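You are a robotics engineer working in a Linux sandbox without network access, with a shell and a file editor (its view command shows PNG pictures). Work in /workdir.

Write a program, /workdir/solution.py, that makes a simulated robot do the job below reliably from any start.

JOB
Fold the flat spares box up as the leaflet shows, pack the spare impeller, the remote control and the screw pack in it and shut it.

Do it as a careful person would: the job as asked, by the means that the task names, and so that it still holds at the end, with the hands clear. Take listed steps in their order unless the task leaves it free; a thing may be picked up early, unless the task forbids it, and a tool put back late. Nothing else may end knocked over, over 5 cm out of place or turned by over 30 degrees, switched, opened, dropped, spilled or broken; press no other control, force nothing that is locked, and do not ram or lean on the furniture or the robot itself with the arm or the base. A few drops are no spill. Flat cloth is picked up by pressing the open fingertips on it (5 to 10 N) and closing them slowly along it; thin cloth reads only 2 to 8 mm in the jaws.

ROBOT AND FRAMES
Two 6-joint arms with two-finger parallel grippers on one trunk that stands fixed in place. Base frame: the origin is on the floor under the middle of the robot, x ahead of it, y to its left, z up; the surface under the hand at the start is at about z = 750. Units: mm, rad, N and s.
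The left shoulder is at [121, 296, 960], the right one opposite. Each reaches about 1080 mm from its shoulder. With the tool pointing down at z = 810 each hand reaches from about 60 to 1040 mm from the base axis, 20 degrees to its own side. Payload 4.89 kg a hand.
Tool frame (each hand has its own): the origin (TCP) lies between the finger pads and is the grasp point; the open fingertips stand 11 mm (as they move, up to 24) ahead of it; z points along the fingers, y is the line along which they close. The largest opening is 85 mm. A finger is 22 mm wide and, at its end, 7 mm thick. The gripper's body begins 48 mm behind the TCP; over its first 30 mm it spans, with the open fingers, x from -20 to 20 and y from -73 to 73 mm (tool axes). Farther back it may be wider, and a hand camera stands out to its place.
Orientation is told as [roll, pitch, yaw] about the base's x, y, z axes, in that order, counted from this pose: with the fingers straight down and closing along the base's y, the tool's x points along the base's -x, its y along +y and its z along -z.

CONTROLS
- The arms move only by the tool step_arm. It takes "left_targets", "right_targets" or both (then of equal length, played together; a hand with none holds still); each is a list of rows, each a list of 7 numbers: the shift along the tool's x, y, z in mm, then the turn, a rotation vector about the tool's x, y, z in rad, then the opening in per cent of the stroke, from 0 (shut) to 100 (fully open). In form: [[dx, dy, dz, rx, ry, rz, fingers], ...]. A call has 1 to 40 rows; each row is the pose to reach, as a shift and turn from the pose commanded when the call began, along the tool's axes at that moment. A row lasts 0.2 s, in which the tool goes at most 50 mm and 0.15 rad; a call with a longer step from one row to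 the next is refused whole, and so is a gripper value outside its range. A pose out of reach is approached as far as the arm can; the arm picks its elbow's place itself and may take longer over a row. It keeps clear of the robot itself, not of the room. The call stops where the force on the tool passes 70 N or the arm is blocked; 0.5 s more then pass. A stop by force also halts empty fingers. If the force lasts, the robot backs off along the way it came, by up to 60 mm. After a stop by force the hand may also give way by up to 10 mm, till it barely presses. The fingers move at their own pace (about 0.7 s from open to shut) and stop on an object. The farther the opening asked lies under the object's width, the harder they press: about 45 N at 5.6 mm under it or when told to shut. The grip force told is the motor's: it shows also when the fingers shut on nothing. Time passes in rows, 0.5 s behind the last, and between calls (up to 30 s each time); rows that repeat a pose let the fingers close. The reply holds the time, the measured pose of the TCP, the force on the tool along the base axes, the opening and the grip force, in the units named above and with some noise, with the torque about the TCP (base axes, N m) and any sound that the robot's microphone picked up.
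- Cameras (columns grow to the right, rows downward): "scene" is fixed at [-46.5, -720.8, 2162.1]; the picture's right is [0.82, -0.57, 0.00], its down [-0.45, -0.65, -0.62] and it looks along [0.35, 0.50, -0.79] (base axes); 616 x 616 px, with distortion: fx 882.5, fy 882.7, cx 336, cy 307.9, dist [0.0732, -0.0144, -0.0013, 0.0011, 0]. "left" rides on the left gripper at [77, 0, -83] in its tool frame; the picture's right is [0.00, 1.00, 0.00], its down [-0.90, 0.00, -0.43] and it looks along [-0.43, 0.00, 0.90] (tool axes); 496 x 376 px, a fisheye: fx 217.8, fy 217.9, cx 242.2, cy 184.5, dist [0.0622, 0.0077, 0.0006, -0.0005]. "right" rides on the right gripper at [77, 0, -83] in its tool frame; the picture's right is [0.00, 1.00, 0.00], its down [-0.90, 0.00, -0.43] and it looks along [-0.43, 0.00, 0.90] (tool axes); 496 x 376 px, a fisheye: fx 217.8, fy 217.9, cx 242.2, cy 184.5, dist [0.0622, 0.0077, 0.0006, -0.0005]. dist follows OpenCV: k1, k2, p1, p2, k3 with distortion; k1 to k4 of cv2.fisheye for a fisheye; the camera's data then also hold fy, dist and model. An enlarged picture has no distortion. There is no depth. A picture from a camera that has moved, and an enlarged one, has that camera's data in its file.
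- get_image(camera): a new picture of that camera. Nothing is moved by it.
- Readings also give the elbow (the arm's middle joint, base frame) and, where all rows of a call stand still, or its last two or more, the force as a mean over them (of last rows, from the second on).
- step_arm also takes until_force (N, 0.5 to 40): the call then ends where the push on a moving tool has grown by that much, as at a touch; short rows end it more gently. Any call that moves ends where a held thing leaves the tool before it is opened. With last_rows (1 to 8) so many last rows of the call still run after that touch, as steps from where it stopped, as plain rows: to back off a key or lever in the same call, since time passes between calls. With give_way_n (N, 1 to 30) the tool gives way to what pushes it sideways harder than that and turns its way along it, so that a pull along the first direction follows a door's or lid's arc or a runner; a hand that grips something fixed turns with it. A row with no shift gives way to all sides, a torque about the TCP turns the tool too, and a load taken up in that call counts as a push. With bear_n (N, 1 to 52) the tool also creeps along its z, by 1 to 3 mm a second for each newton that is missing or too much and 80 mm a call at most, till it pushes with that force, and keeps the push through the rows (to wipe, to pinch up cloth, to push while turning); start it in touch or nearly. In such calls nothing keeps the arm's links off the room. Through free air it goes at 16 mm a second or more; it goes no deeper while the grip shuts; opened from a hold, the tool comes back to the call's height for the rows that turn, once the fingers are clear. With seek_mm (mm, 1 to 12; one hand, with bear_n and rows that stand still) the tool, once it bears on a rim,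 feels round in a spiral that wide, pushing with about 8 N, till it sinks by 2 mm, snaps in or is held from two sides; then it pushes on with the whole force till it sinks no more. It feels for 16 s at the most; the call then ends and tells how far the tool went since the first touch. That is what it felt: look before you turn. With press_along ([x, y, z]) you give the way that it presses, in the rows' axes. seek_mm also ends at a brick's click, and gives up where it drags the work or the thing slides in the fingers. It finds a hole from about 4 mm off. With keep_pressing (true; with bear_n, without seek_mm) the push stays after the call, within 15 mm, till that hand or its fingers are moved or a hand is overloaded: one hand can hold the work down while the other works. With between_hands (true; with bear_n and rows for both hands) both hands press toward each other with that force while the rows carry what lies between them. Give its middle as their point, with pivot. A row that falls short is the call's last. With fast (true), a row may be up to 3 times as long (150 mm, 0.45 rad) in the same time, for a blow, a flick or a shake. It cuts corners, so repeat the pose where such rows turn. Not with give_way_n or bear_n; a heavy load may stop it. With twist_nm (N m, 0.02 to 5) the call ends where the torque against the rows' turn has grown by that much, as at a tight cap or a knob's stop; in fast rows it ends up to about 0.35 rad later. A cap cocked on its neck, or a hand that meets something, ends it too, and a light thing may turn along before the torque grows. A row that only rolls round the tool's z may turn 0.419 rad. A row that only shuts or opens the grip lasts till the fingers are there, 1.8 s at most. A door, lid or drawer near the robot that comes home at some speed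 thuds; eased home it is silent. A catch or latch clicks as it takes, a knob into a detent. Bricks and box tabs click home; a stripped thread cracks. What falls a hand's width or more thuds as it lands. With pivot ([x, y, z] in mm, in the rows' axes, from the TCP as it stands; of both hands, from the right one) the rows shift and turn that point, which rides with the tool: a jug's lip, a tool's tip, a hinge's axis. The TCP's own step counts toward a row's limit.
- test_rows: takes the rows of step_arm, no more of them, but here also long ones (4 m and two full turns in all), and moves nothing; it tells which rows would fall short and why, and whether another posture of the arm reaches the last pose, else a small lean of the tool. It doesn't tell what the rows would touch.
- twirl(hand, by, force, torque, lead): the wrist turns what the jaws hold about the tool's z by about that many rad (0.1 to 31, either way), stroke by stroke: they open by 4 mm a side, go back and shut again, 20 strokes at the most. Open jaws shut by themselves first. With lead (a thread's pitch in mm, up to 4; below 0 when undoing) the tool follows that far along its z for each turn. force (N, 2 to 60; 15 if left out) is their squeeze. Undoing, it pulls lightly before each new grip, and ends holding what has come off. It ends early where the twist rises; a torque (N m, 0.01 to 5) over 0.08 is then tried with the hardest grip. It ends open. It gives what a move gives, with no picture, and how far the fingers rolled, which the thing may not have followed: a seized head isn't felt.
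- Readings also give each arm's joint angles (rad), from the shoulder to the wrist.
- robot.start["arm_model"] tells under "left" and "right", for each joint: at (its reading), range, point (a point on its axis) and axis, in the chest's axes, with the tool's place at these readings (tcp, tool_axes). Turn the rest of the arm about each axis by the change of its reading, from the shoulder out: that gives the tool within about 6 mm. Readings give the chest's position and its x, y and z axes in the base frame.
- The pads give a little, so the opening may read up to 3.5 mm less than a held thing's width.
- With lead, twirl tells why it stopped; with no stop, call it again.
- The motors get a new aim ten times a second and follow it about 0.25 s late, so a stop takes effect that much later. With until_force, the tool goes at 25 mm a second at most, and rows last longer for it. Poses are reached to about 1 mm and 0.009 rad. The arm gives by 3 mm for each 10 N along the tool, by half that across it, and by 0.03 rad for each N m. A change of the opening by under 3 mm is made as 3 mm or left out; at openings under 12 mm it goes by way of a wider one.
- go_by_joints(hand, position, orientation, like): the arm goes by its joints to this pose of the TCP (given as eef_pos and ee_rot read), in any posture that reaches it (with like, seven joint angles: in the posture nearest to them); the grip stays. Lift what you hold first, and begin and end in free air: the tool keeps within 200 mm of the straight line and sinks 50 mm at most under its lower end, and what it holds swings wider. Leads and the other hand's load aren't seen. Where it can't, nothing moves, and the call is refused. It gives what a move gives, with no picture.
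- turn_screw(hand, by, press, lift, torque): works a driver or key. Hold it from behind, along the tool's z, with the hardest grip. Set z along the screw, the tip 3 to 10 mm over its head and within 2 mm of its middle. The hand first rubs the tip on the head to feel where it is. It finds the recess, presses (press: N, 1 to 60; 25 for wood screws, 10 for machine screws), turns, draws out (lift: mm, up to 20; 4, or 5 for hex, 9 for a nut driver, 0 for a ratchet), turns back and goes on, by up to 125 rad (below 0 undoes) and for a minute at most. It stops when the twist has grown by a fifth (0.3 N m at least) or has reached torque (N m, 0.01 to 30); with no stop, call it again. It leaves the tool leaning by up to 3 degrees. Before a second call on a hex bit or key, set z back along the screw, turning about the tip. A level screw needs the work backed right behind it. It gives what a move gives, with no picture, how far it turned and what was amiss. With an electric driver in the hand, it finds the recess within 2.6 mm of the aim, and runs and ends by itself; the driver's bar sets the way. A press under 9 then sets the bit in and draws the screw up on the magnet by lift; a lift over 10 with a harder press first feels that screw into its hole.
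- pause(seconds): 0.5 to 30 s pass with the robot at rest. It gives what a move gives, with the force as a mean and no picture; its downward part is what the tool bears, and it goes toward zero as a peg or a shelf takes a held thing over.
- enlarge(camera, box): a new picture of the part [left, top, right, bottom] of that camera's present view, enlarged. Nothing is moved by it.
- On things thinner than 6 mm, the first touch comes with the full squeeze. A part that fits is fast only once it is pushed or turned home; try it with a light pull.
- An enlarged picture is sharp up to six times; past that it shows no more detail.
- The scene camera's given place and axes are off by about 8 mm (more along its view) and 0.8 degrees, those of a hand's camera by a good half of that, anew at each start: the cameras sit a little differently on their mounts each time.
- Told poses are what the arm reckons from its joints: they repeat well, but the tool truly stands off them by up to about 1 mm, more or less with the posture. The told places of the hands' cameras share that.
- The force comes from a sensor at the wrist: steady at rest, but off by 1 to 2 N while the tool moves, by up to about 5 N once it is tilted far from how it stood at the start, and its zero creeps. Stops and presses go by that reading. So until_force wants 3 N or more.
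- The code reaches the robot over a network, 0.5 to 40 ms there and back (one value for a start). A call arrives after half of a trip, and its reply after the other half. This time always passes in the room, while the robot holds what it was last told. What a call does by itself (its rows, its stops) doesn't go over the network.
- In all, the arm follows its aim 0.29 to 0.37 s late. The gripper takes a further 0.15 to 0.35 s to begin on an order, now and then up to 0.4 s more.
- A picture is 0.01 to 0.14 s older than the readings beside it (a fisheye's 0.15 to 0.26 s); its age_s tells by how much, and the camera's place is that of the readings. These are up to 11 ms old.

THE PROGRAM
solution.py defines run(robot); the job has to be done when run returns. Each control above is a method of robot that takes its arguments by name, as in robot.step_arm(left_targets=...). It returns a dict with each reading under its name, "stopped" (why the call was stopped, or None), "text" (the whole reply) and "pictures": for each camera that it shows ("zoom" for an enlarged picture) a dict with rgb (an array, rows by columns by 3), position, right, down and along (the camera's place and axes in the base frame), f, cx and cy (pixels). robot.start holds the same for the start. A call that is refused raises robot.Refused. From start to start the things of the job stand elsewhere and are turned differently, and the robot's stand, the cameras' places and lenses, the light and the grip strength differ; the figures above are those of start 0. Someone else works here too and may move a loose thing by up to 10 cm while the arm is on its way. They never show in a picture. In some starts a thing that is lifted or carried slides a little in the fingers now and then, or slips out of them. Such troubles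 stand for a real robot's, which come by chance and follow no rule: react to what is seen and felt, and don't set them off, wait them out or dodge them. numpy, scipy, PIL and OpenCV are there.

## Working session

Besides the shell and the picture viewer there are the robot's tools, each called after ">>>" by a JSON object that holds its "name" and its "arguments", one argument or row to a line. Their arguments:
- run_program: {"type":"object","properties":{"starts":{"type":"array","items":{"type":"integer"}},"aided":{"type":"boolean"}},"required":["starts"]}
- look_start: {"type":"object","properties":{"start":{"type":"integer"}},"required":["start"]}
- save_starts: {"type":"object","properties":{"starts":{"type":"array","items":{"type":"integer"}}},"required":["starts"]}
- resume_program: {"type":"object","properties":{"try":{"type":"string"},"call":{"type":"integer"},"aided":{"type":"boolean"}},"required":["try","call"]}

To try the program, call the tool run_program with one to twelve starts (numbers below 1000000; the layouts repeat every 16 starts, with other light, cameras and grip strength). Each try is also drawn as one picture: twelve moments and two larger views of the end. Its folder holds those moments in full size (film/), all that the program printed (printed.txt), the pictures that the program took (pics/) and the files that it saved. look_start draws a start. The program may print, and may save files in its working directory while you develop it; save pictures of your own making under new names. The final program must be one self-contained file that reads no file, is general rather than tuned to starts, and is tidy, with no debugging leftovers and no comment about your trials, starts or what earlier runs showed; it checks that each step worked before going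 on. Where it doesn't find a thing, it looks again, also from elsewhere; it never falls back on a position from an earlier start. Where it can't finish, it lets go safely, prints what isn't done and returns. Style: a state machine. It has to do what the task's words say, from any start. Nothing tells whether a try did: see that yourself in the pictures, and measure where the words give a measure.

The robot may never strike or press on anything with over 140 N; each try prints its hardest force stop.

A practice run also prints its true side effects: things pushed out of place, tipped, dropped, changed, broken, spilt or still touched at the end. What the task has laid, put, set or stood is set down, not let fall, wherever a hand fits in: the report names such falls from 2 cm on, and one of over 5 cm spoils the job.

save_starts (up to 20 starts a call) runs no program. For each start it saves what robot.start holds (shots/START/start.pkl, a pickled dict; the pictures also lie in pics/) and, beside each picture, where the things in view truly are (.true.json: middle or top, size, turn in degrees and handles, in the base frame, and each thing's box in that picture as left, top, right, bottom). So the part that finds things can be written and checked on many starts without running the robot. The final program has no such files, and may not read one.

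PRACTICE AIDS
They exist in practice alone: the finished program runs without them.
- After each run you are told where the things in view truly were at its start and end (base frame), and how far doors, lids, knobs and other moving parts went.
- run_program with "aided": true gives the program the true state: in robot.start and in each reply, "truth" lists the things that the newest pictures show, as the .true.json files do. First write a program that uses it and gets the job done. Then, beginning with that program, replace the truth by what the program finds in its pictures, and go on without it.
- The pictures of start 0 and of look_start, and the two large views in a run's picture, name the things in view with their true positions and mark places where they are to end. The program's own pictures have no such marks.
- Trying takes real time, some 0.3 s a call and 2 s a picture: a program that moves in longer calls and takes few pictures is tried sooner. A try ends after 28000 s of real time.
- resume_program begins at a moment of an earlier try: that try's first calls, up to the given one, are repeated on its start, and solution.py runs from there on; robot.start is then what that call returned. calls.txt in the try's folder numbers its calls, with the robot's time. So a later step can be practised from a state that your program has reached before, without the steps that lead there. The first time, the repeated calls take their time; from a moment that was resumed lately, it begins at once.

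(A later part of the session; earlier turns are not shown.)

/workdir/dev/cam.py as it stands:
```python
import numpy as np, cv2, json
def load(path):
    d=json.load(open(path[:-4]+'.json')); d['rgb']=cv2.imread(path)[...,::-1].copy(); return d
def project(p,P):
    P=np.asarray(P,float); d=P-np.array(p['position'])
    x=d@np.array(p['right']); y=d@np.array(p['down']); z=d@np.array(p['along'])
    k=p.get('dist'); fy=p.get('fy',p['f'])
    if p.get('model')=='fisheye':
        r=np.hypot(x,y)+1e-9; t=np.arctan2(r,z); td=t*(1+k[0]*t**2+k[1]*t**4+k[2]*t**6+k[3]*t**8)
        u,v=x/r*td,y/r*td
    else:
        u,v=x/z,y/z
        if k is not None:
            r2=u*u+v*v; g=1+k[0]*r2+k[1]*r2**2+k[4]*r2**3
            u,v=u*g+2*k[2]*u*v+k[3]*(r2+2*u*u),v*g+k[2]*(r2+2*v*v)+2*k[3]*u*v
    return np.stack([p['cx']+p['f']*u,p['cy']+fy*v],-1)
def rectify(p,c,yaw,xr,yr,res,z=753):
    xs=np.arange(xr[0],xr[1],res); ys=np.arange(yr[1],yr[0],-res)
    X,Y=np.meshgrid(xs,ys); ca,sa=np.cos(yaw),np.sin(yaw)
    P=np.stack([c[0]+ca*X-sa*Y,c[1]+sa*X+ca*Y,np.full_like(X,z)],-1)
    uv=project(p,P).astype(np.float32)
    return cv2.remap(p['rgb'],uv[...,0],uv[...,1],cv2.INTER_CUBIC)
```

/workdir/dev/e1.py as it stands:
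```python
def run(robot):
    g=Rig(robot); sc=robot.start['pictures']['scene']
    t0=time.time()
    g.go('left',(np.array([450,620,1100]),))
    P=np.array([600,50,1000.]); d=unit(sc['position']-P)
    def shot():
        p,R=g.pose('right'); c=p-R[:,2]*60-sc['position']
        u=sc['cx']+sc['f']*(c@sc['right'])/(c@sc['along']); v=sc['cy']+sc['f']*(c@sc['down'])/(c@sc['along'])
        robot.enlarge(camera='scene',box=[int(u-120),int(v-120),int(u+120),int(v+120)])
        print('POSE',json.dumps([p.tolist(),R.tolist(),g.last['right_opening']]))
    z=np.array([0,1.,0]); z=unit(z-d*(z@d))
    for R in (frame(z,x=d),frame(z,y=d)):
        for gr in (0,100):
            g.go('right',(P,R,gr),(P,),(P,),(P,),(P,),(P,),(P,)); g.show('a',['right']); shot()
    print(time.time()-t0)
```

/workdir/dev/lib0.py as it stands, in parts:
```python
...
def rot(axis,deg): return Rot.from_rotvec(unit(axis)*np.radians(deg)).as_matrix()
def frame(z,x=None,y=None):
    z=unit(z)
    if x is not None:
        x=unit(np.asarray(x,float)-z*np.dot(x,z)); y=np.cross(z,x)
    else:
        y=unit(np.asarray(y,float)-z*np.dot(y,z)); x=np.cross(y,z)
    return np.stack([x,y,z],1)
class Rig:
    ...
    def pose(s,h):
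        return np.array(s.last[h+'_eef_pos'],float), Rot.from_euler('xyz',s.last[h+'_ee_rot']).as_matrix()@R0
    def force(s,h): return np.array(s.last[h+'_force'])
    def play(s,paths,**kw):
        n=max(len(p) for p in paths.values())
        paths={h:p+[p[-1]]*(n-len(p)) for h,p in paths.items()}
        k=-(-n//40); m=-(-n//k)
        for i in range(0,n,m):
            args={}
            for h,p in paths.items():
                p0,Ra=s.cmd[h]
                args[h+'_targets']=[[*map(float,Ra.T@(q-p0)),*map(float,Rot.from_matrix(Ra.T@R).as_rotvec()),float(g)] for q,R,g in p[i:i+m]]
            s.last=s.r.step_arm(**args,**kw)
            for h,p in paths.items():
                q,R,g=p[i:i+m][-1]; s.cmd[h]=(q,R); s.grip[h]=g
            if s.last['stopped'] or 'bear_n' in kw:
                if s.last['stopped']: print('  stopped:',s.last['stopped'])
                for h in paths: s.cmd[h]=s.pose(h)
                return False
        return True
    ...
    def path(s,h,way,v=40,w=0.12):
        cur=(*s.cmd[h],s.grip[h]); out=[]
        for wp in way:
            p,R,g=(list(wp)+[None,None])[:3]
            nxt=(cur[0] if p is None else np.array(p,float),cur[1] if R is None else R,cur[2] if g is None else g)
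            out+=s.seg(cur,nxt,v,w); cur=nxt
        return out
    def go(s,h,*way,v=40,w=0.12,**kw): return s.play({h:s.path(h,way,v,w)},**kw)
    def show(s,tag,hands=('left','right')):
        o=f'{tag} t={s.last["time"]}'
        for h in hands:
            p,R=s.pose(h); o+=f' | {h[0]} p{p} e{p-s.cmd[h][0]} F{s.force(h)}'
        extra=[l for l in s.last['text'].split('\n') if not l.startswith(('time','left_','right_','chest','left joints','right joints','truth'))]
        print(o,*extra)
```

View /workdir/v.png

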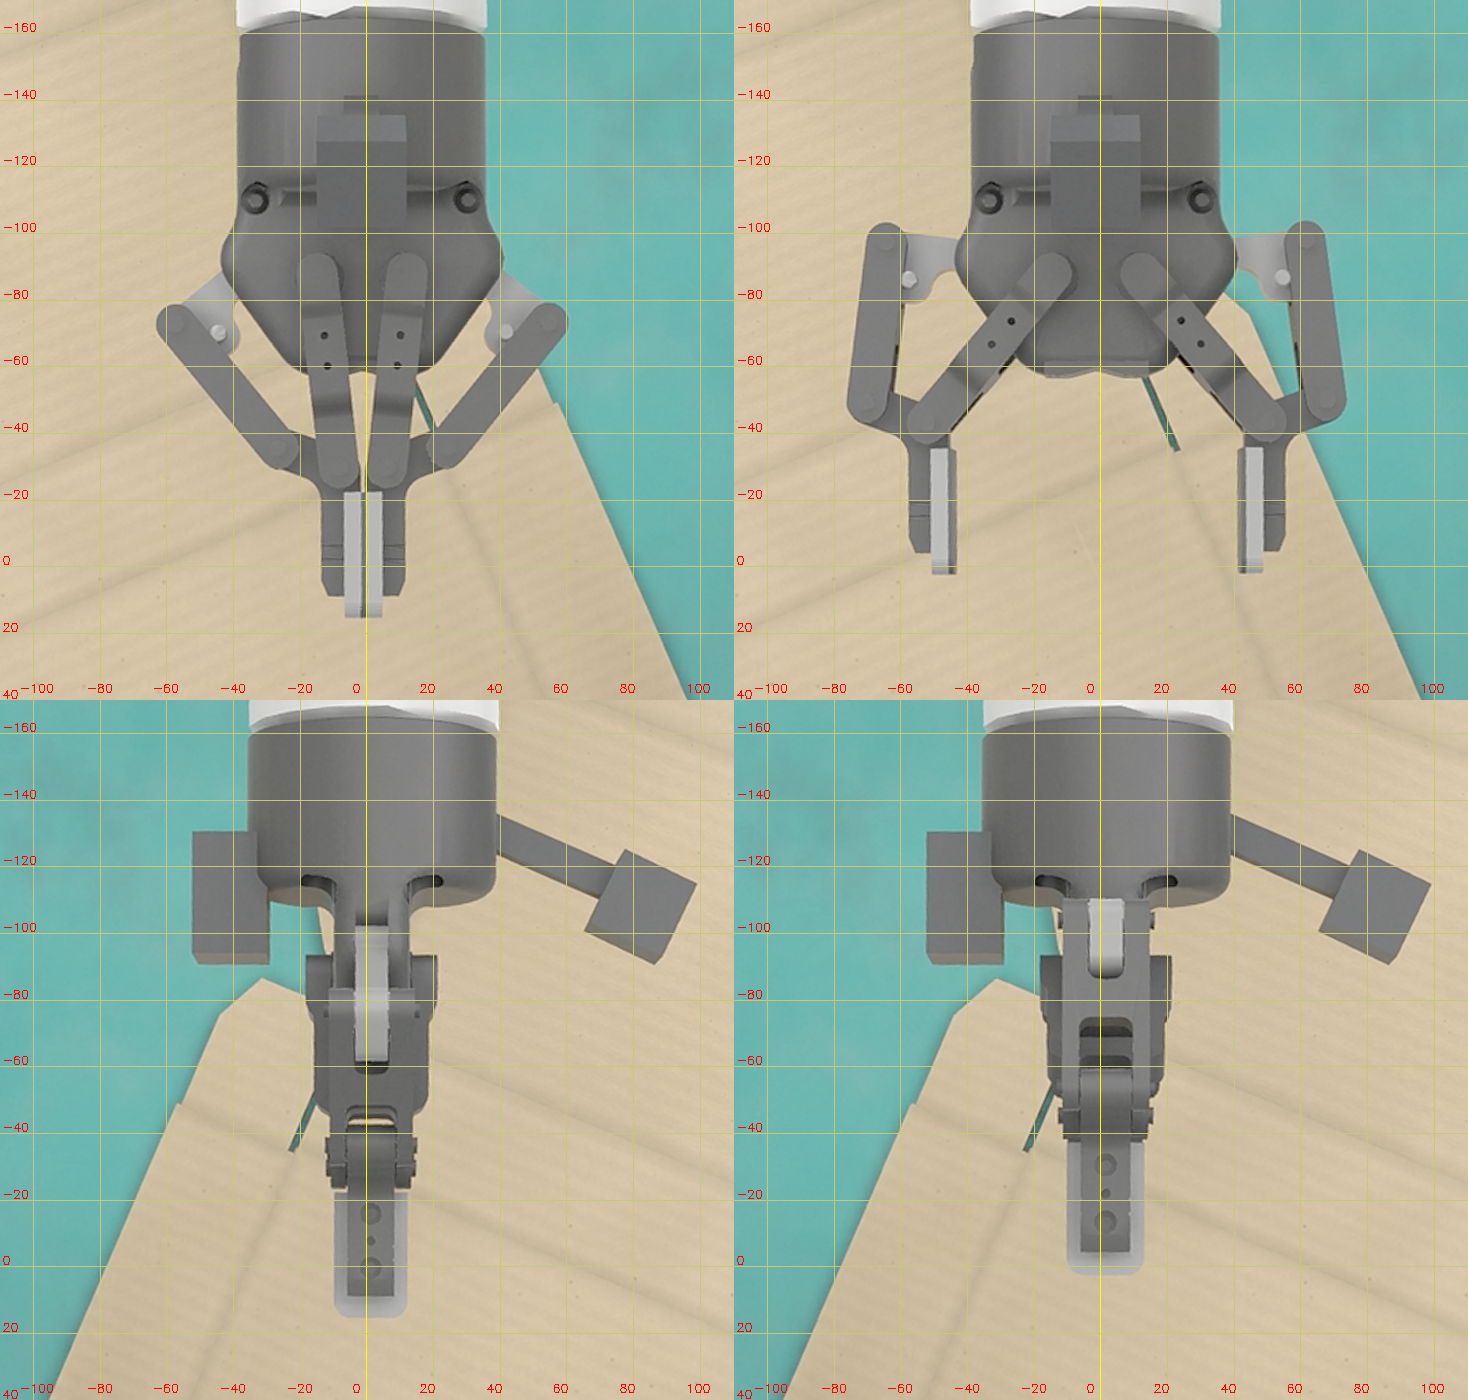

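```bash
cd /workdir; cat > dev/r3.py <<'E'
import sys; sys.path.insert(0,'dev')
from cam import *
import pickle
out=[]
for s in range(16):
    d=pickle.load(open(f'shots/{s}/start.pkl','rb'))
    res=3.5
    im=rectify(d['pictures']['scene'],[0,0],-np.pi/2,(-900,750),(100,1400),res,750)
    im2=rectify(d['pictures']['right'],[0,0],-np.pi/2,(-900,750),(100,1400),res,750)
    m=im.sum(2)==0; im[m]=im2[m]
    for y in range(-600,901,200):
        u=int((900-y)/res); cv2.line(im,(u,0),(u,im.shape[0]),(255,255,0),1); cv2.putText(im,str(y),(u+2,im.shape[0]-4),0,0.35,(255,0,0))
    for x in range(200,1401,200):
        v=int((1400-x)/res); cv2.line(im,(0,v),(im.shape[1],v),(255,255,0),1); cv2.putText(im,str(x),(2,v-2),0,0.35,(255,0,0))
    cv2.putText(im,str(s),(40,25),0,0.8,(255,0,255),2)
    out.append(im)
cv2.imwrite('v.png',np.vstack([np.hstack(out[i:i+4]) for i in range(0,16,4)])[...,::-1])
E
python3 dev/r3.py
```

```text
(no output)
```

View /workdir/v.png

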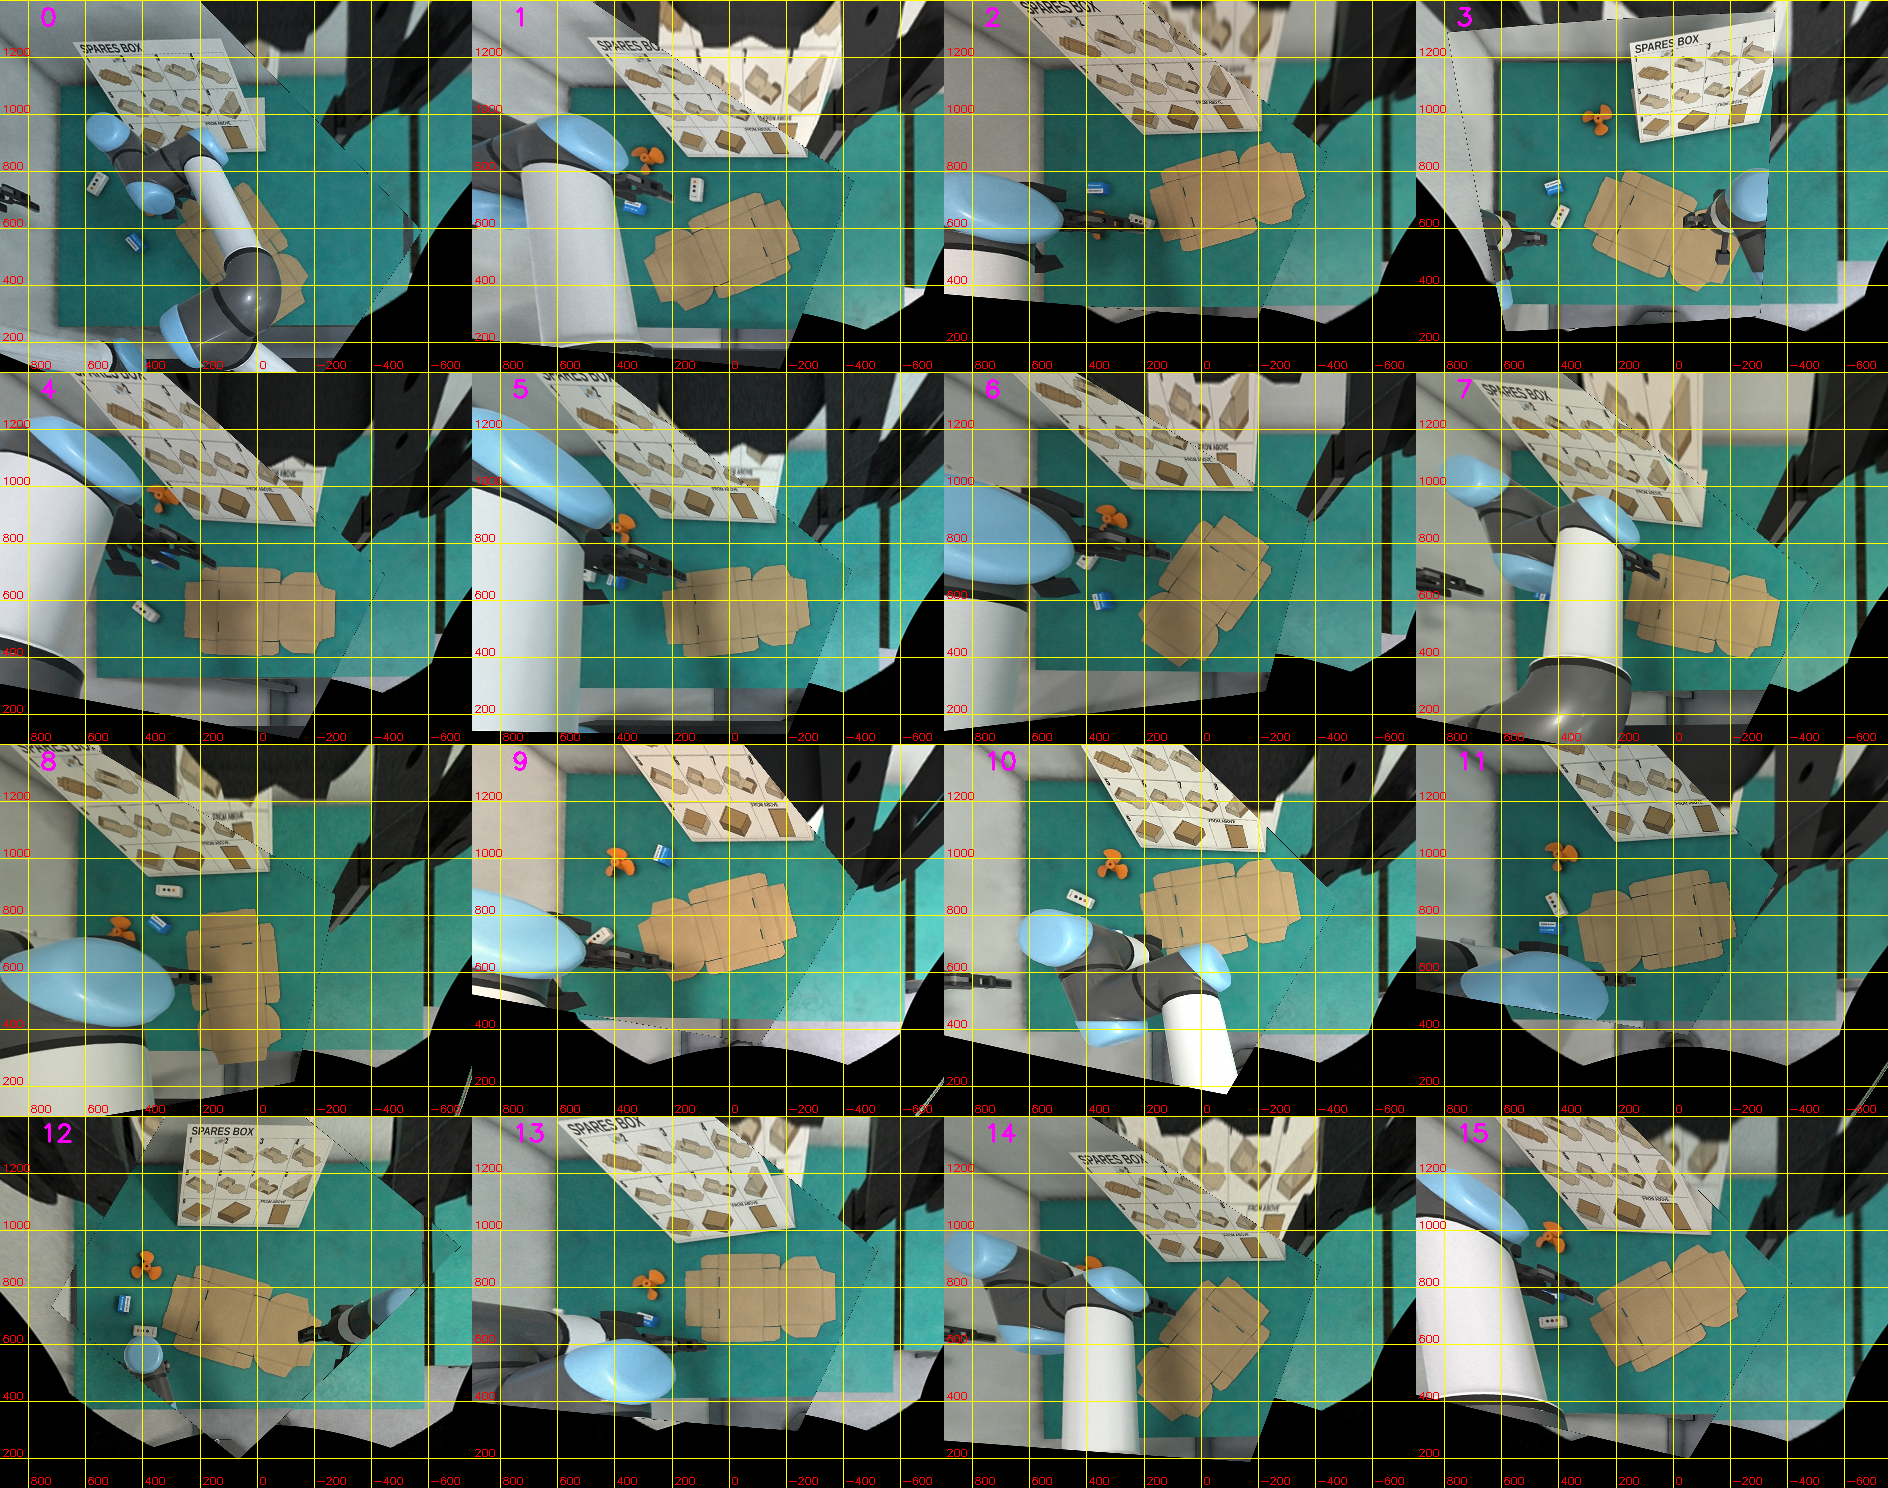

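```bash
cd /workdir; cat >> dev/lib0.py <<'E'
def truth(r):
    return {t['name'].replace('flat spares box ',''):t for t in r.get('truth',[])}
class Box:
    def __init__(s,c,yaw): s.c=np.array([c[0],c[1],750.]); s.yaw=yaw; s.R=rot([0,0,1],yaw)
    def p(s,x,y,z): return s.c+s.R@np.array([x,y,z],float)
    def d(s,x,y,z): return s.R@np.array([x,y,z],float)
    def loc(s,p): return s.R.T@(np.asarray(p)-s.c)
def angles(r):
    T=truth(r); b=T.get('flat spares box')
    ab=lambda n:''.join(w[0] for w in n.split()) if ' ' in n else n
    return ' '.join(f"{ab(n)}={t['now']:.0f}" for n,t in sorted(T.items()) if 'now' in t and abs(t['now'])>0.5)+(f" box{b['centre']} {b['yaw']} t{b['tilt']}" if b else '')
TIP=24.3
def tcp(tip,R): return np.asarray(tip)-R[:,2]*TIP
E
cat > dev/e2.py <<'E'
def run(robot):
    g=Rig(robot); T=truth(robot.start); b=T['flat spares box']; B=Box(b['centre'],b['yaw'])
    t0=time.time()
    RL=frame(B.d(-0.4,0,-1),x=B.d(1,0,0))
    RR=frame(B.d(0.05,0,-1),x=B.d(0,1,0))
    g.play({'left':g.path('left',[(tcp(B.p(60,0,150),RL),RL,0)]),'right':g.path('right',[(tcp(B.p(-175,0,100),RR),RR,0)])}); g.show('over')
    g.play({'left':g.path('left',[(tcp(B.p(40,0,15),RL),)]),'right':g.path('right',[(tcp(B.p(-172,0,8),RR),)])}); g.show('near')
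    g.go('left',(tcp(B.p(40,0,0),RL),),v=2,until_force=12); g.show('press')
    print('tipL',B.loc(g.pose('left')[0]+RL[:,2]*TIP))
    g.go('right',(tcp(B.p(-172,0,-5),RR),),v=1,until_force=3); g.show('table')
    tip=B.loc(g.pose('right')[0]+RR[:,2]*TIP); print('tip',tip)
    z=tip[2]+1.5
    g.go('right',(tcp(B.p(-172,0,z),RR),),(tcp(B.p(-168,0,z),RR),),v=2); g.show('up')
    g.go('right',(tcp(B.p(-155,0,z),RR),),v=1,until_force=4); g.show('edge')
    tip=B.loc(g.pose('right')[0]+RR[:,2]*TIP); print('tip',tip)
    rad=53.2; x0=tip[0]+rad
    r=robot.get_image(camera='right')
    for a0,a1 in ((0,5),(5,10),(10,20),(20,30),(30,45),(45,60)):
        g.go('right',*[(tcp(B.p(x0-rad*np.cos(a),0,z+rad*np.sin(a)),RR),) for a in np.radians(np.linspace(a0,a1,5)[1:])]); g.show(f'arc{a1}',['right']); print(angles(g.last))
    r=robot.get_image(camera='right'); print(angles(r))
    g.go('right',(tcp(B.p(-175,0,z+46),RR),),v=5); g.show('back',['right']); print(angles(g.last))
    r=robot.get_image(camera='right'); print(angles(r))
    RR=frame(B.d(0.8,0,-1),x=B.d(0,1,0))
    g.go('right',(tcp(B.p(-175,0,40),RR),RR),(tcp(B.p(-175,0,10),RR),RR),v=10)
    for A in (75,90,105,120,135,150):
        def pt(a,r=40,o=7): a=np.radians(a); return tcp(B.p(-101.5-r*np.cos(a)-o*np.sin(a),0,1.5+r*np.sin(a)-o*np.cos(a)),RR)
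        g.go('right',*[(pt(a),) for a in np.arange(30,A+1,7.5)]); g.show(f'push{A}',['right']); print(angles(g.last))
        g.go('right',*[(pt(a),) for a in np.arange(A,29,-15)]); print('   released',angles(g.last))
    g.last=robot.pause(seconds=10); print(angles(g.last))
    r=robot.get_image(camera='right'); print(angles(r))
    print(time.time()-t0)
E
cat dev/lib0.py dev/e2.py > solution.py
```

```text
(no output)
```

>>> {"name": "run_program", "arguments": {
  "starts": [8],
  "aided": true
}}

```text
start 8: the program ran to its end; ended at 69 s after 31 calls; force stops 0; side effects: kit box is still touched; picture: runs/005_start8/film.png
truly, at the start (base frame, mm): flat spares box middle [627.0, 75.0, 751.0], turned 96.0 degrees; spare impeller middle [747.0, 454.0, 760.0], turned -11.0 degrees; flat spares box inside top [626.0, 75.0, 753.0], turned 96.0 degrees; remote control middle [887.0, 292.0, 758.0], turned 176.0 degrees; screw pack middle [772.0, 323.0, 760.0], turned 51.0 degrees; flat spares box left back ear middle [534.0, -64.0, 751.0], turned to 0.0 degrees (shut 90.0, open 0.0); flat spares box left side middle [641.0, -53.0, 751.0], turned to 0.0 degrees (shut 90.0, open 0.0); flat spares box back wall middle [520.0, 64.0, 751.0], turned to -0.0 degrees (shut 90.0, open 0.0); flat spares box left lid wing middle [426.0, -64.0, 751.0], turned to 0.0 degrees (shut 90.0, open 0.0); flat spares box lid middle [417.0, 53.0, 751.0], turned to 0.0 degrees (shut 90.0, open 0.0); flat spares box left front ear middle [748.0, -41.0, 751.0], turned to -0.0 degrees (shut 90.0, open 0.0); flat spares box front wall middle [735.0, 86.0, 751.0], turned to -0.0 degrees (shut 90.0, open 0.0); flat spares box right lid wing middle [402.0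, 169.0, 751.0], turned to 0.0 degrees (shut 90.0, open 0.0); flat spares box right back ear middle [507.0, 191.0, 751.0], turned to 0.0 degrees (shut 90.0, open 0.0); flat spares box wall top middle [765.0, 89.0, 751.0], turned to -0.0 degrees (shut 90.0, open 0.0); flat spares box lid flap middle [319.0, 43.0, 751.0], turned to -0.0 degrees (shut 90.0, open 0.0)
truly, at the end (base frame, mm): flat spares box middle [627.0, 75.0, 752.0], turned 96.0 degrees; spare impeller middle [747.0, 454.0, 760.0], turned -11.0 degrees; flat spares box inside top [625.0, 75.0, 753.0], turned 96.0 degrees; remote control middle [887.0, 292.0, 758.0], turned 176.0 degrees; screw pack middle [772.0, 323.0, 760.0], turned 51.0 degrees; flat spares box left side middle [641.0, -52.0, 751.0], turned to -0.0 degrees (shut 90.0, open 0.0); flat spares box right side middle [614.0, 203.0, 751.0], turned to -0.0 degrees (shut 90.0, open 0.0); flat spares box left front ear middle [747.0, -41.0, 752.0], turned to 0.0 degrees (shut 90.0, open 0.0); flat spares box left back ear middle [534.0, -63.0, 752.0], turned to 0.0 degrees (shut 90.0, open 0.0); flat spares box front wall middle [735.0, 87.0, 751.0], turned to -0.0 degrees (shut 90.0, open 0.0); flat spares box back wall middle [519.0, 64.0, 751.0], turned to -0.0 degrees (shut 90.0, open 0.0); flat spares box right front ear middle [721.0, 214.0, 751.0], turned to 0.0 degrees (shut 90.0, open 0.0); flat spares box right back ear middle [507.0, 191.0, 751.0], turned to -0.0 degrees (shut 90.0, open 0.0); flat spares box wall top middle [765.0, 90.0, 751.0], turned to 0.0 degrees (shut 90.0, open 0.0); flat spares box inner wall middle [794.0, 93.0, 751.0], turned to 0.0 degrees (shut 90.0, open 0.0); flat spares box lid middle [417.0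, 53.0, 751.0], turned to 0.0 degrees (shut 90.0, open 0.0)
truly, parts that move: flat spares box left back ear turns from 90 (shut) to 0 (open) degrees: 0 at the start, 0 to 0 on the way, 0 at the end; flat spares box left side turns from 90 (shut) to 0 (open) degrees: 0 at the start, 0 to 0 on the way, -0 at the end; flat spares box back wall turns from 90 (shut) to 0 (open) degrees: -0 at the start, -0 to -0 on the way, -0 at the end; flat spares box left lid wing turns from 90 (shut) to 0 (open) degrees: 0 at the start, 0 to 0 on the way, 0 at the end; flat spares box lid turns from 90 (shut) to 0 (open) degrees: 0 at the start, 0 to 0 on the way, 0 at the end; flat spares box left front ear turns from 90 (shut) to 0 (open) degrees: -0 at the start, -0 to -0 on the way, 0 at the end; flat spares box front wall turns from 90 (shut) to 0 (open) degrees: -0 at the start, -0 to -0 on the way, -0 at the end; flat spares box right lid wing turns from 90 (shut) to 0 (open) degrees: 0 at the start, 0 to 0 on the way, 0 at the end
w's line, as far along as the tool got
tip [-171.8    0.5   -0.8]
up t=11.2 | l p[621.9 123.6 779.5] e[0.  0.  0.1] F[ 0.1 -0.3  0.2] | r p[644.4 -92.9 774.6] e[-0.3  0.4 -0.4] F[ 0.2 -0.7  0.7]
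  stopped: stopped in row 13 (right hand): the force on the tool changed by as much as was asked; the commanded pose now lies on the row's line, as far along as the tool got
edge t=14.3 | l p[621.9 123.6 779.5] e[0.  0.  0.1] F[-0.3  0.   0.4] | r p[644.  -83.7 776.4] e[0. 0. 0.] F[0.5 0.8 1.4] stopped in row 13 (right hand): the force on the tool changed by as much as was asked; the commanded pose now lies on the row's line, as far along as the tool got
tip [-158.4   -0.3    2.1]
arc5 t=15.8 | r p[644. -84. 778.] e[ 0.3 -0.5 -1.6] F[ 0.1 -0.3  0.9]
 box[627.0, 75.0, 752.0] 96.0 t0
arc10 t=17.2 | r p[643.7 -83.2 783.1] e[ 0.1 -0.3 -1.1] F[-0.1 -0.7  0.5]
 box[627.0, 75.0, 752.0] 96.0 t0
arc20 t=18.7 | r p[642.9 -81.  791.6] e[-0.4 -0.5 -1.6] F[ 0.  -0.2  0. ]
 box[627.0, 75.0, 752.0] 96.0 t0
arc30 t=20.1 | r p[642.4 -76.5 800.3] e[-0.5  0.1 -1.3] F[-0.2  0.1  0.2]
 box[627.0, 75.0, 752.0] 96.0 t0
arc45 t=21.6 | r p[642.2 -68.4 811.3] e[ 0.1 -0.2 -1.3] F[ 0.  -0.5 -0.3]
 box[627.0, 75.0, 752.0] 96.0 t0
arc60 t=23.0 | r p[640.8 -57.5 819.9] e[-0.1 -0.2 -1.2] F[ 0.4 -0.4  0.6]
 box[627.0, 75.0, 752.0] 96.0 t0
 box[627.0, 75.0, 752.0] 96.0 t0
back t=25.5 | r p[ 645.4 -100.1  820.1] e[-0.   0.1 -0.9] F[-0.3 -0.2  0.7]
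 box[627.0, 75.0, 752.0] 96.0 t0
 box[627.0, 75.0, 752.0] 96.0 t0
push75 t=30.0 | r p[641.1 -58.6 806. ] e[ 0.1 -0.5 -1.3] F[ 0.9 -1.8 -0.3]
 box[627.0, 75.0, 752.0] 96.0 t0
   released  box[627.0, 75.0, 751.0] 96.0 t0
push90 t=33.9 | r p[640.2 -48.6 808.6] e[ 0.3 -0.6 -1.9] F[ 0.9 -2.6  0.2]
 box[627.0, 75.0, 752.0] 96.0 t0
   released  box[627.0, 75.0, 751.0] 96.0 t0
push105 t=38.4 | r p[638.4 -37.8 809.5] e[-0.4 -0.3 -1.4] F[ 0.8 -2.8  0.3]
 box[627.0, 75.0, 752.0] 96.0 t0
   released  box[627.0, 75.0, 752.0] 96.0 t0
push120 t=43.5 | r p[637.8 -28.3 807.5] e[ 0.1 -1.1 -1.1] F[ 0.6 -2.4  1.2]
 box[627.0, 75.0, 752.0] 96.0 t0
   released  box[627.0, 75.0, 752.0] 96.0 t0
push135 t=49.3 | r p[637.1 -18.1 802.3] e[ 0.3 -0.3 -1.4] F[ 1.  -2.2  0.3]
 box[627.0, 75.0, 752.0] 96.0 t0
   released  box[627.0, 75.0, 752.0] 96.0 t0
push150 t=55.6 | r p[636.4 -10.7 794.9] e[ 0.5 -0.6 -1.6] F[ 1.3 -1.9  0.9]
 box[627.0, 75.0, 752.0] 96.0 t0
   released  box[627.0, 75.0, 752.0] 96.0 t0
 box[627.0, 75.0, 752.0] 96.0 t0
 box[627.0, 75.0, 752.0] 96.0 t0
80.19887900352478
```

```bash
cd /workdir; head -8 runs/005_start8/printed.txt | cut -c1-330; cat > dev/mont.py <<'E'
import sys,glob
from PIL import Image, ImageDraw
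run=sys.argv[1]; pat=sys.argv[2] if len(sys.argv)>2 else '*'; cols=int(sys.argv[3]) if len(sys.argv)>3 else 3
d=sorted(glob.glob(f'runs/{int(run):03d}_*'))[0]
fs=[f for p in pat.split(',') for f in sorted(glob.glob(f'{d}/pics/{p}.png')) if '/000_' not in f]
if len(sys.argv)>4: fs=eval('fs['+sys.argv[4]+']')
ims=[Image.open(f) for f in fs]; w=max(i.width for i in ims); h=max(i.height for i in ims)
W=Image.new('RGB',(w*min(cols,len(ims)),h*(-(-len(ims)//cols))))
for k,(f,i) in enumerate(zip(fs,ims)):
    ImageDraw.Draw(i).text((4,4),f.split('/')[-1],fill=(255,255,0)); W.paste(i,((k%cols)*w,(k//cols)*h))
W.save('v.png'); print(len(fs),W.size)
E
python3 dev/mont.py 5
```

```text
over t=3.3 | l p[619.6 143.3 922.5] e[-0.2 -0.3 -0.1] F[-0.8  0.5 -0.7] | r p[ 645.4 -100.6  874.3] e[-0.  -0.4  0. ] F[ 0.  -0.2  0.5]
near t=4.7 | l p[621.9 123.8 787.7] e[0.  0.  0.1] F[-0.7  0.7  1. ] | r p[644.7 -97.1 782.9] e[-0.4  0.2  0.6] F[0.2 0.5 0.7]
  stopped: stopped in row 8 (left hand): the force on the tool changed by as much as was asked; the commanded pose now lies on the row's line, as far along as the tool got
press t=7.1 | l p[621.9 123.6 779.4] e[0. 0. 0.] F[ 0.  -0.5  1.2] | r p[644.8 -97.  782.7] e[-0.3  0.3  0.4] F[0.  0.4 0.3] stopped in row 8 (left hand): the force on the tool changed by as much as was asked; the commanded pose now lies on the row's line, as far along as the tool got
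tipL [39.8 -0.   6.8]
  stopped: stopped in row 12 (right hand): the force on the tool changed by as much as was asked; the commanded pose now lies on the row's line, as far along as the tool got
table t=9.9 | l p[621.9 123.6 779.5] e[0.  0.  0.1] F[ 0.  -0.4  0.8] | r p[644.6 -97.1 773.5] e[0. 0. 0.] F[-0.2  0.1  1.2] stopped in row 12 (right hand): the force on the tool changed by as much as was asked; the commanded pose now lies on the row's line, as far along as the tool got
tip [-171.8    0.5   -0.8]
4 (1488, 752)
```

View /workdir/v.png

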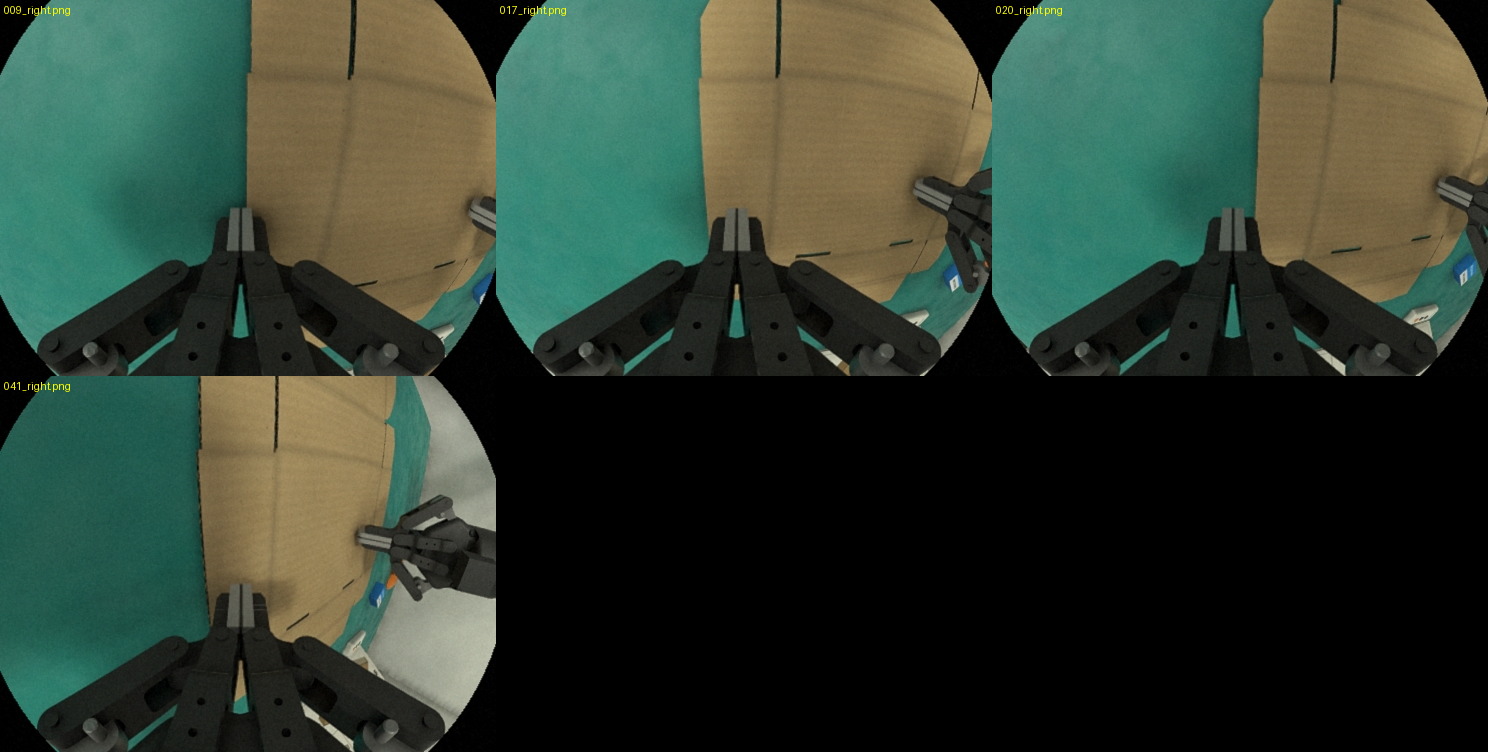

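```bash
cd /workdir; python3 - <<'E'
s=open('dev/lib0.py').read()
s=s.replace("if s.last['stopped']: print('  stopped:',s.last['stopped'])","if s.last['stopped'] and 'as was asked' not in s.last['stopped']: print('  stopped:',s.last['stopped'][:150])")
s=s.replace("'truth'))]","'truth','stopped','stops'))]")
s+='''
LOG=open('log.txt','w')
_print=print
def print(*a):
    _print(*a,file=LOG); LOG.flush()
'''
open('dev/lib0.py','w').write(s)
E
cat > dev/e3.py <<'E'
def run(robot):
    g=Rig(robot); T=truth(robot.start); b=T['flat spares box']; B=Box(b['centre'],b['yaw'])
    RL=frame(B.d(-0.4,0,-1),x=B.d(1,0,0))
    g.go('left',(tcp(B.p(60,0,150),RL),RL,0),(tcp(B.p(40,0,10),RL),))
    g.go('left',(tcp(B.p(40,0,0),RL),),v=2,until_force=5); g.show('press',['left'])
    g.go('left',(None,),(None,),bear_n=20,keep_pressing=True,press_along=list(map(float,RL.T@[0,0,-1]))); g.show('press',['left'])
    def trial(name,RR,off,gr=0):
        print('==',name)
        def at(x,z): return B.p(x,0,z)-RR@off
        def st(tag):
            p,R=g.pose('right'); print(f'  {tag:5s}',B.loc(p+R@off)[[0,2]],'cmd',B.loc(g.cmd['right'][0]+RR@off)[[0,2]],'F',B.R.T@g.force('right'),'L',B.R.T@g.force('left'),angles(g.last))
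        g.go('right',(at(-165,60),RR,gr),(at(-162,6),),(None,),(None,))
        g.go('right',(at(-162,-5),),v=1,until_force=3); st('table')
        z=B.loc(g.pose('right')[0]+RR@off)[2]-0.5
        g.last=robot.get_image(camera='right')|{k:v for k,v in g.last.items() if k not in('truth',)}
        for x in (-158,-156,-154.5,-153,-151.5):
            g.go('right',(at(x,z),)); st('in')
        x0=-151.5+53
        for a in np.radians([3,6,12,24]):
            g.go('right',(at(x0-53*np.cos(a),z+53*np.sin(a)),)); st('up')
        robot.get_image(camera='right')
        g.go('right',(at(-175,z+25),),v=5); st('off')
        g.go('right',(at(-175,70),),(at(-145,70),),(at(-145,5),),(at(-145,50),),v=15); st('flat')
    RR=frame(B.d(0,0,-1),x=B.d(0,1,0)); sy=np.sign(RR[:,1]@B.d(1,0,0))
    trial('A',RR,np.array([0,7*sy,TIP]))
    RR=frame(B.d(0,0,-1),x=B.d(-1,0,0))
    trial('B',RR,np.array([-11,0,TIP]))
    RR=frame(B.d(0.1,0,-1),x=B.d(0,1,0))
    trial('C',RR,np.array([0,-42.5*sy,11]),100)
E
cat dev/lib0.py dev/e3.py > solution.py
```

```text
(no output)
```

>>> {"name": "run_program", "arguments": {
  "starts": [8],
  "aided": true
}}

```text
start 8: the program ran to its end; ended at 64 s after 48 calls; force stops 0; side effects: kit box is still touched; picture: runs/006_start8/film.png
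truly, at the start (base frame, mm): flat spares box middle [627.0, 75.0, 751.0], turned 96.0 degrees; spare impeller middle [747.0, 454.0, 760.0], turned -11.0 degrees; flat spares box inside top [626.0, 75.0, 753.0], turned 96.0 degrees; remote control middle [887.0, 292.0, 758.0], turned 176.0 degrees; screw pack middle [772.0, 323.0, 760.0], turned 51.0 degrees; flat spares box left back ear middle [534.0, -64.0, 751.0], turned to 0.0 degrees (shut 90.0, open 0.0); flat spares box left side middle [641.0, -53.0, 751.0], turned to 0.0 degrees (shut 90.0, open 0.0); flat spares box back wall middle [520.0, 64.0, 751.0], turned to -0.0 degrees (shut 90.0, open 0.0); flat spares box left lid wing middle [426.0, -64.0, 751.0], turned to 0.0 degrees (shut 90.0, open 0.0); flat spares box lid middle [417.0, 53.0, 751.0], turned to 0.0 degrees (shut 90.0, open 0.0); flat spares box left front ear middle [748.0, -41.0, 751.0], turned to -0.0 degrees (shut 90.0, open 0.0); flat spares box front wall middle [735.0, 86.0, 751.0], turned to -0.0 degrees (shut 90.0, open 0.0); flat spares box right lid wing middle [402.0, 169.0, 751.0], turned to 0.0 degrees (shut 90.0, open 0.0); flat spares box right back ear middle [507.0, 191.0, 751.0], turned to 0.0 degrees (shut 90.0, open 0.0); flat spares box wall top middle [765.0, 89.0, 751.0], turned to -0.0 degrees (shut 90.0, open 0.0); flat spares box lid flap middle [319.0, 43.0, 751.0], turned to -0.0 degrees (shut 90.0, open 0.0)
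truly, at the end (base frame, mm): flat spares box middle [628.0, 75.0, 751.0], turned 96.0 degrees; spare impeller middle [747.0, 454.0, 760.0], turned -11.0 degrees; flat spares box inside top [626.0, 75.0, 753.0], turned 96.0 degrees; remote control middle [887.0, 292.0, 758.0], turned 176.0 degrees; screw pack middle [772.0, 323.0, 760.0], turned 51.0 degrees; flat spares box left side middle [641.0, -52.0, 755.0], turned to 7.7 degrees (shut 90.0, open 0.0); flat spares box right side middle [615.0, 203.0, 751.0], turned to 0.0 degrees (shut 90.0, open 0.0); flat spares box front wall middle [736.0, 86.0, 752.0], turned to 0.0 degrees (shut 90.0, open 0.0); flat spares box back wall middle [520.0, 64.0, 751.0], turned to 0.0 degrees (shut 90.0, open 0.0); flat spares box left back ear middle [534.0, -63.0, 755.0], turned to 0.0 degrees (shut 90.0, open 0.0); flat spares box left front ear middle [748.0, -41.0, 755.0], turned to -0.0 degrees (shut 90.0, open 0.0); flat spares box right front ear middle [722.0, 214.0, 752.0], turned to -0.0 degrees (shut 90.0, open 0.0); flat spares box right back ear middle [508.0, 191.0, 752.0], turned to 0.0 degrees (shut 90.0, open 0.0); flat spares box wall top middle [765.0, 89.0, 752.0], turned to -0.0 degrees (shut 90.0, open 0.0); flat spares box inner wall middle [795.0, 93.0, 752.0], turned to -0.0 degrees (shut 90.0, open 0.0); flat spares box lid middle [418.0, 53.0, 752.0], turned to -0.0 degrees (shut 90.0, open 0.0)
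truly, parts that move: flat spares box left back ear turns from 90 (shut) to 0 (open) degrees: 0 at the start, 0 to 0 on the way, 0 at the end; flat spares box left side turns from 90 (shut) to 0 (open) degrees: 0 at the start, 0 to 27.8 on the way, 7.7 at the end; flat spares box back wall turns from 90 (shut) to 0 (open) degrees: -0 at the start, -0 to -0 on the way, 0 at the end; flat spares box left lid wing turns from 90 (shut) to 0 (open) degrees: 0 at the start, 0 to 0 on the way, -0 at the end; flat spares box lid turns from 90 (shut) to 0 (open) degrees: 0 at the start, 0 to 0 on the way, -0 at the end; flat spares box left front ear turns from 90 (shut) to 0 (open) degrees: -0 at the start, -0 to -0 on the way, -0 at the end; flat spares box front wall turns from 90 (shut) to 0 (open) degrees: -0 at the start, -0 to -0 on the way, 0 at the end; flat spares box right lid wing turns from 90 (shut) to 0 (open) degrees: 0 at the start, 0 to 0 on the way, 0 at the end
```

```bash
cd /workdir; d=$(ls -d runs/* | tail -1); ls $d; cat $d/log.txt || find $d -name log.txt
```

```text
calls.txt
film
film.png
log.txt
pics
printed.txt
solution.py
press t=5.5 | l p[622.1 124.2 779.6] e[0. 0. 0.] F[-0.4  0.5  1.6]
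press t=6.6 | l p[622.  124.2 779.1] e[0. 0. 0.] F[-4.6  0.9 19.1]
== A
  table [-162.1   -0.7] cmd [-162.1   -0.7] F [-0.2  0.1  1.3] L [ 1.3  4.7 19.6]  box[627.0, 75.0, 751.0] 96.0 t0
  in    [-158.3   -1. ] cmd [-158.    -1.2] F [-0.7  0.9  2.6] L [ 1.2  4.4 19.4]  box[627.0, 75.0, 751.0] 96.0 t0
  in    [-156.5   -1. ] cmd [-156.    -1.2] F [-1.4 -0.1  3.3] L [ 0.9  4.2 20. ]  box[627.0, 75.0, 751.0] 96.0 t0
  in    [-154.8   -0.8] cmd [-154.5   -1.2] F [-1.2 -0.4  2.9] L [ 1.3  4.1 19.4]  box[627.0, 75.0, 751.0] 96.0 t0
  in    [-154.2   -0.8] cmd [-153.    -1.2] F [-2.9 -0.4  2.6] L [ 1.6  4.1 19.7]  box[627.0, 75.0, 751.0] 96.0 t0
  in    [-153.6   -1. ] cmd [-151.5   -1.2] F [-5.9 -1.4  2.7] L [ 1.5  4.4 19.6]  box[627.0, 75.0, 751.0] 96.0 t0
  up    [-153.5    0.5] cmd [-151.4    1.6] F [-4.9  0.  -0.4] L [ 1.4  4.2 19.2] ls=2 box[627.0, 75.0, 751.0] 96.0 t0
  up    [-153.5    3.1] cmd [-151.2    4.3] F [-5.8 -2.4 -0.7] L [ 1.8  4.3 20. ] ls=4 box[627.0, 75.0, 751.0] 96.0 t0
  up    [-152.6    7.8] cmd [-150.3    9.8] F [-5.9 -0.6 -1.9] L [ 1.6  4.4 19.8] ls=10 box[627.0, 75.0, 751.0] 96.0 t0
  up    [-146.9   20. ] cmd [-146.9   20.4] F [-0.1  0.8  0. ] L [ 2.   4.  19.7] ls=2 box[627.0, 75.0, 751.0] 96.0 t0
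  off   [-174.9   23.5] cmd [-175.    23.8] F [ 0.2 -0.1  0.1] L [ 1.6  4.  19.8] ls=2 box[627.0, 75.0, 751.0] 96.0 t0
  flat  [-145.4   49.4] cmd [-145.   50.] F [ 0.4 -0.1  0.8] L [ 1.7  3.9 19.7] ls=2 box[628.0, 75.0, 751.0] 96.0 t0
== B
  table [-161.9   -0.7] cmd [-161.9   -0.7] F [ 0.8 -0.5  0.4] L [ 1.4  3.7 19.8] ls=2 box[628.0, 75.0, 751.0] 96.0 t0
  in    [-158.1   -1. ] cmd [-158.    -1.2] F [-0.8  0.6  1.6] L [ 1.4  3.5 19.3] ls=2 box[628.0, 75.0, 751.0] 96.0 t0
  in    [-156.5   -0.8] cmd [-156.    -1.2] F [-1.5  0.6  2.8] L [ 1.3  3.3 19.1] ls=2 box[628.0, 75.0, 751.0] 96.0 t0
  in    [-154.9   -0.9] cmd [-154.5   -1.2] F [-2.1  0.9  3.3] L [ 1.2  3.3 19.3] ls=2 box[628.0, 75.0, 751.0] 96.0 t0
  in    [-154.8   -0.9] cmd [-153.    -1.2] F [-5.9  1.3  3.6] L [ 1.5  3.3 19.1] ls=2 box[628.0, 75.0, 751.0] 96.0 t0
  in    [-154.8   -0.9] cmd [-151.5   -1.2] F [-8.7 -0.3  3.4] L [ 1.7  3.2 19.3] ls=2 box[628.0, 75.0, 751.0] 96.0 t0
  up    [-155.    1.] cmd [-151.4    1.6] F [-8.4 -1.3  0.1] L [ 1.9  3.5 19.3] ls=4 box[628.0, 75.0, 751.0] 96.0 t0
  up    [-154.4    3.2] cmd [-151.2    4.3] F [-7.9 -1.7  0.1] L [ 2.   3.7 19.5] ls=7 box[628.0, 75.0, 751.0] 96.0 t0
  up    [-153.9    8.5] cmd [-150.3    9.8] F [-8.9  0.  -0.9] L [ 2.1  3.3 19.4] ls=13 box[628.0, 75.0, 751.0] 96.0 t0
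  up    [-150.4   19.1] cmd [-146.9   20.4] F [-9.  -0.2  0.1] L [ 2.1  3.2 18.6] ls=25 box[628.0, 75.0, 751.0] 96.0 t0
  off   [-174.7   23.8] cmd [-175.    23.8] F [0.8 0.  0. ] L [ 2.1  3.2 19.9] ls=6 box[628.0, 75.0, 751.0] 96.0 t0
  flat  [-145.5   49.4] cmd [-145.   50.] F [0.6 0.  0.4] L [ 1.8  2.8 19.2] ls=6 box[628.0, 75.0, 751.0] 96.0 t0
== C
  table [-162.1   -0. ] cmd [-162.1    0. ] F [-0.2  0.   0.3] L [ 1.6  2.5 19.2] ls=6 box[628.0, 75.0, 751.0] 96.0 t0
  in    [-158.6   -0.3] cmd [-158.    -0.5] F [-1.5  0.4  2.2] L [ 1.9  2.4 19.3] ls=6 box[628.0, 75.0, 751.0] 96.0 t0
  in    [-156.8   -0.3] cmd [-156.    -0.5] F [-1.6  0.4  2.4] L [ 1.9  2.8 19.1] ls=6 box[628.0, 75.0, 751.0] 96.0 t0
  in    [-154.9   -0.3] cmd [-154.5   -0.5] F [-1.3 -0.8  2.8] L [ 1.7  2.8 19.3] ls=6 box[628.0, 75.0, 751.0] 96.0 t0
  in    [-153.9   -0.1] cmd [-153.    -0.5] F [-3.1  0.4  2.8] L [ 2.   2.8 19.3] ls=6 box[628.0, 75.0, 751.0] 96.0 t0
  in    [-153.7   -0.1] cmd [-151.5   -0.5] F [-5.4  0.9  3.1] L [ 2.2  2.6 19.5] ls=6 box[628.0, 75.0, 751.0] 96.0 t0
  up    [-153.4    1.1] cmd [-151.4    2.3] F [-6.   1.   0.3] L [ 1.9  2.5 19.1] ls=8 box[628.0, 75.0, 751.0] 96.0 t0
  up    [-153.1    4. ] cmd [-151.2    5.1] F [-6.2  1.3  0. ] L [ 1.9  2.2 19.5] ls=11 box[628.0, 75.0, 751.0] 96.0 t0
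  up    [-152.     9.7] cmd [-150.3   10.5] F [-5.1  0.9  0.1] L [ 2.   2.3 19.3] ls=17 box[628.0, 75.0, 751.0] 96.0 t0
  up    [-148.5   19. ] cmd [-146.9   21.1] F [-4.4 -1.3 -1.7] L [ 1.8  2.8 19.5] ls=28 box[628.0, 75.0, 751.0] 96.0 t0
  off   [-174.9   24.6] cmd [-175.    24.5] F [ 0.1 -0.   0.1] L [ 2.2  2.6 19.6] ls=8 box[628.0, 75.0, 751.0] 96.0 t0
  flat  [-145.    49.7] cmd [-145.   50.] F [ 0.9 -0.1  0.6] L [ 1.7  2.2 18.8] ls=8 box[628.0, 75.0, 751.0] 96.0 t0
```

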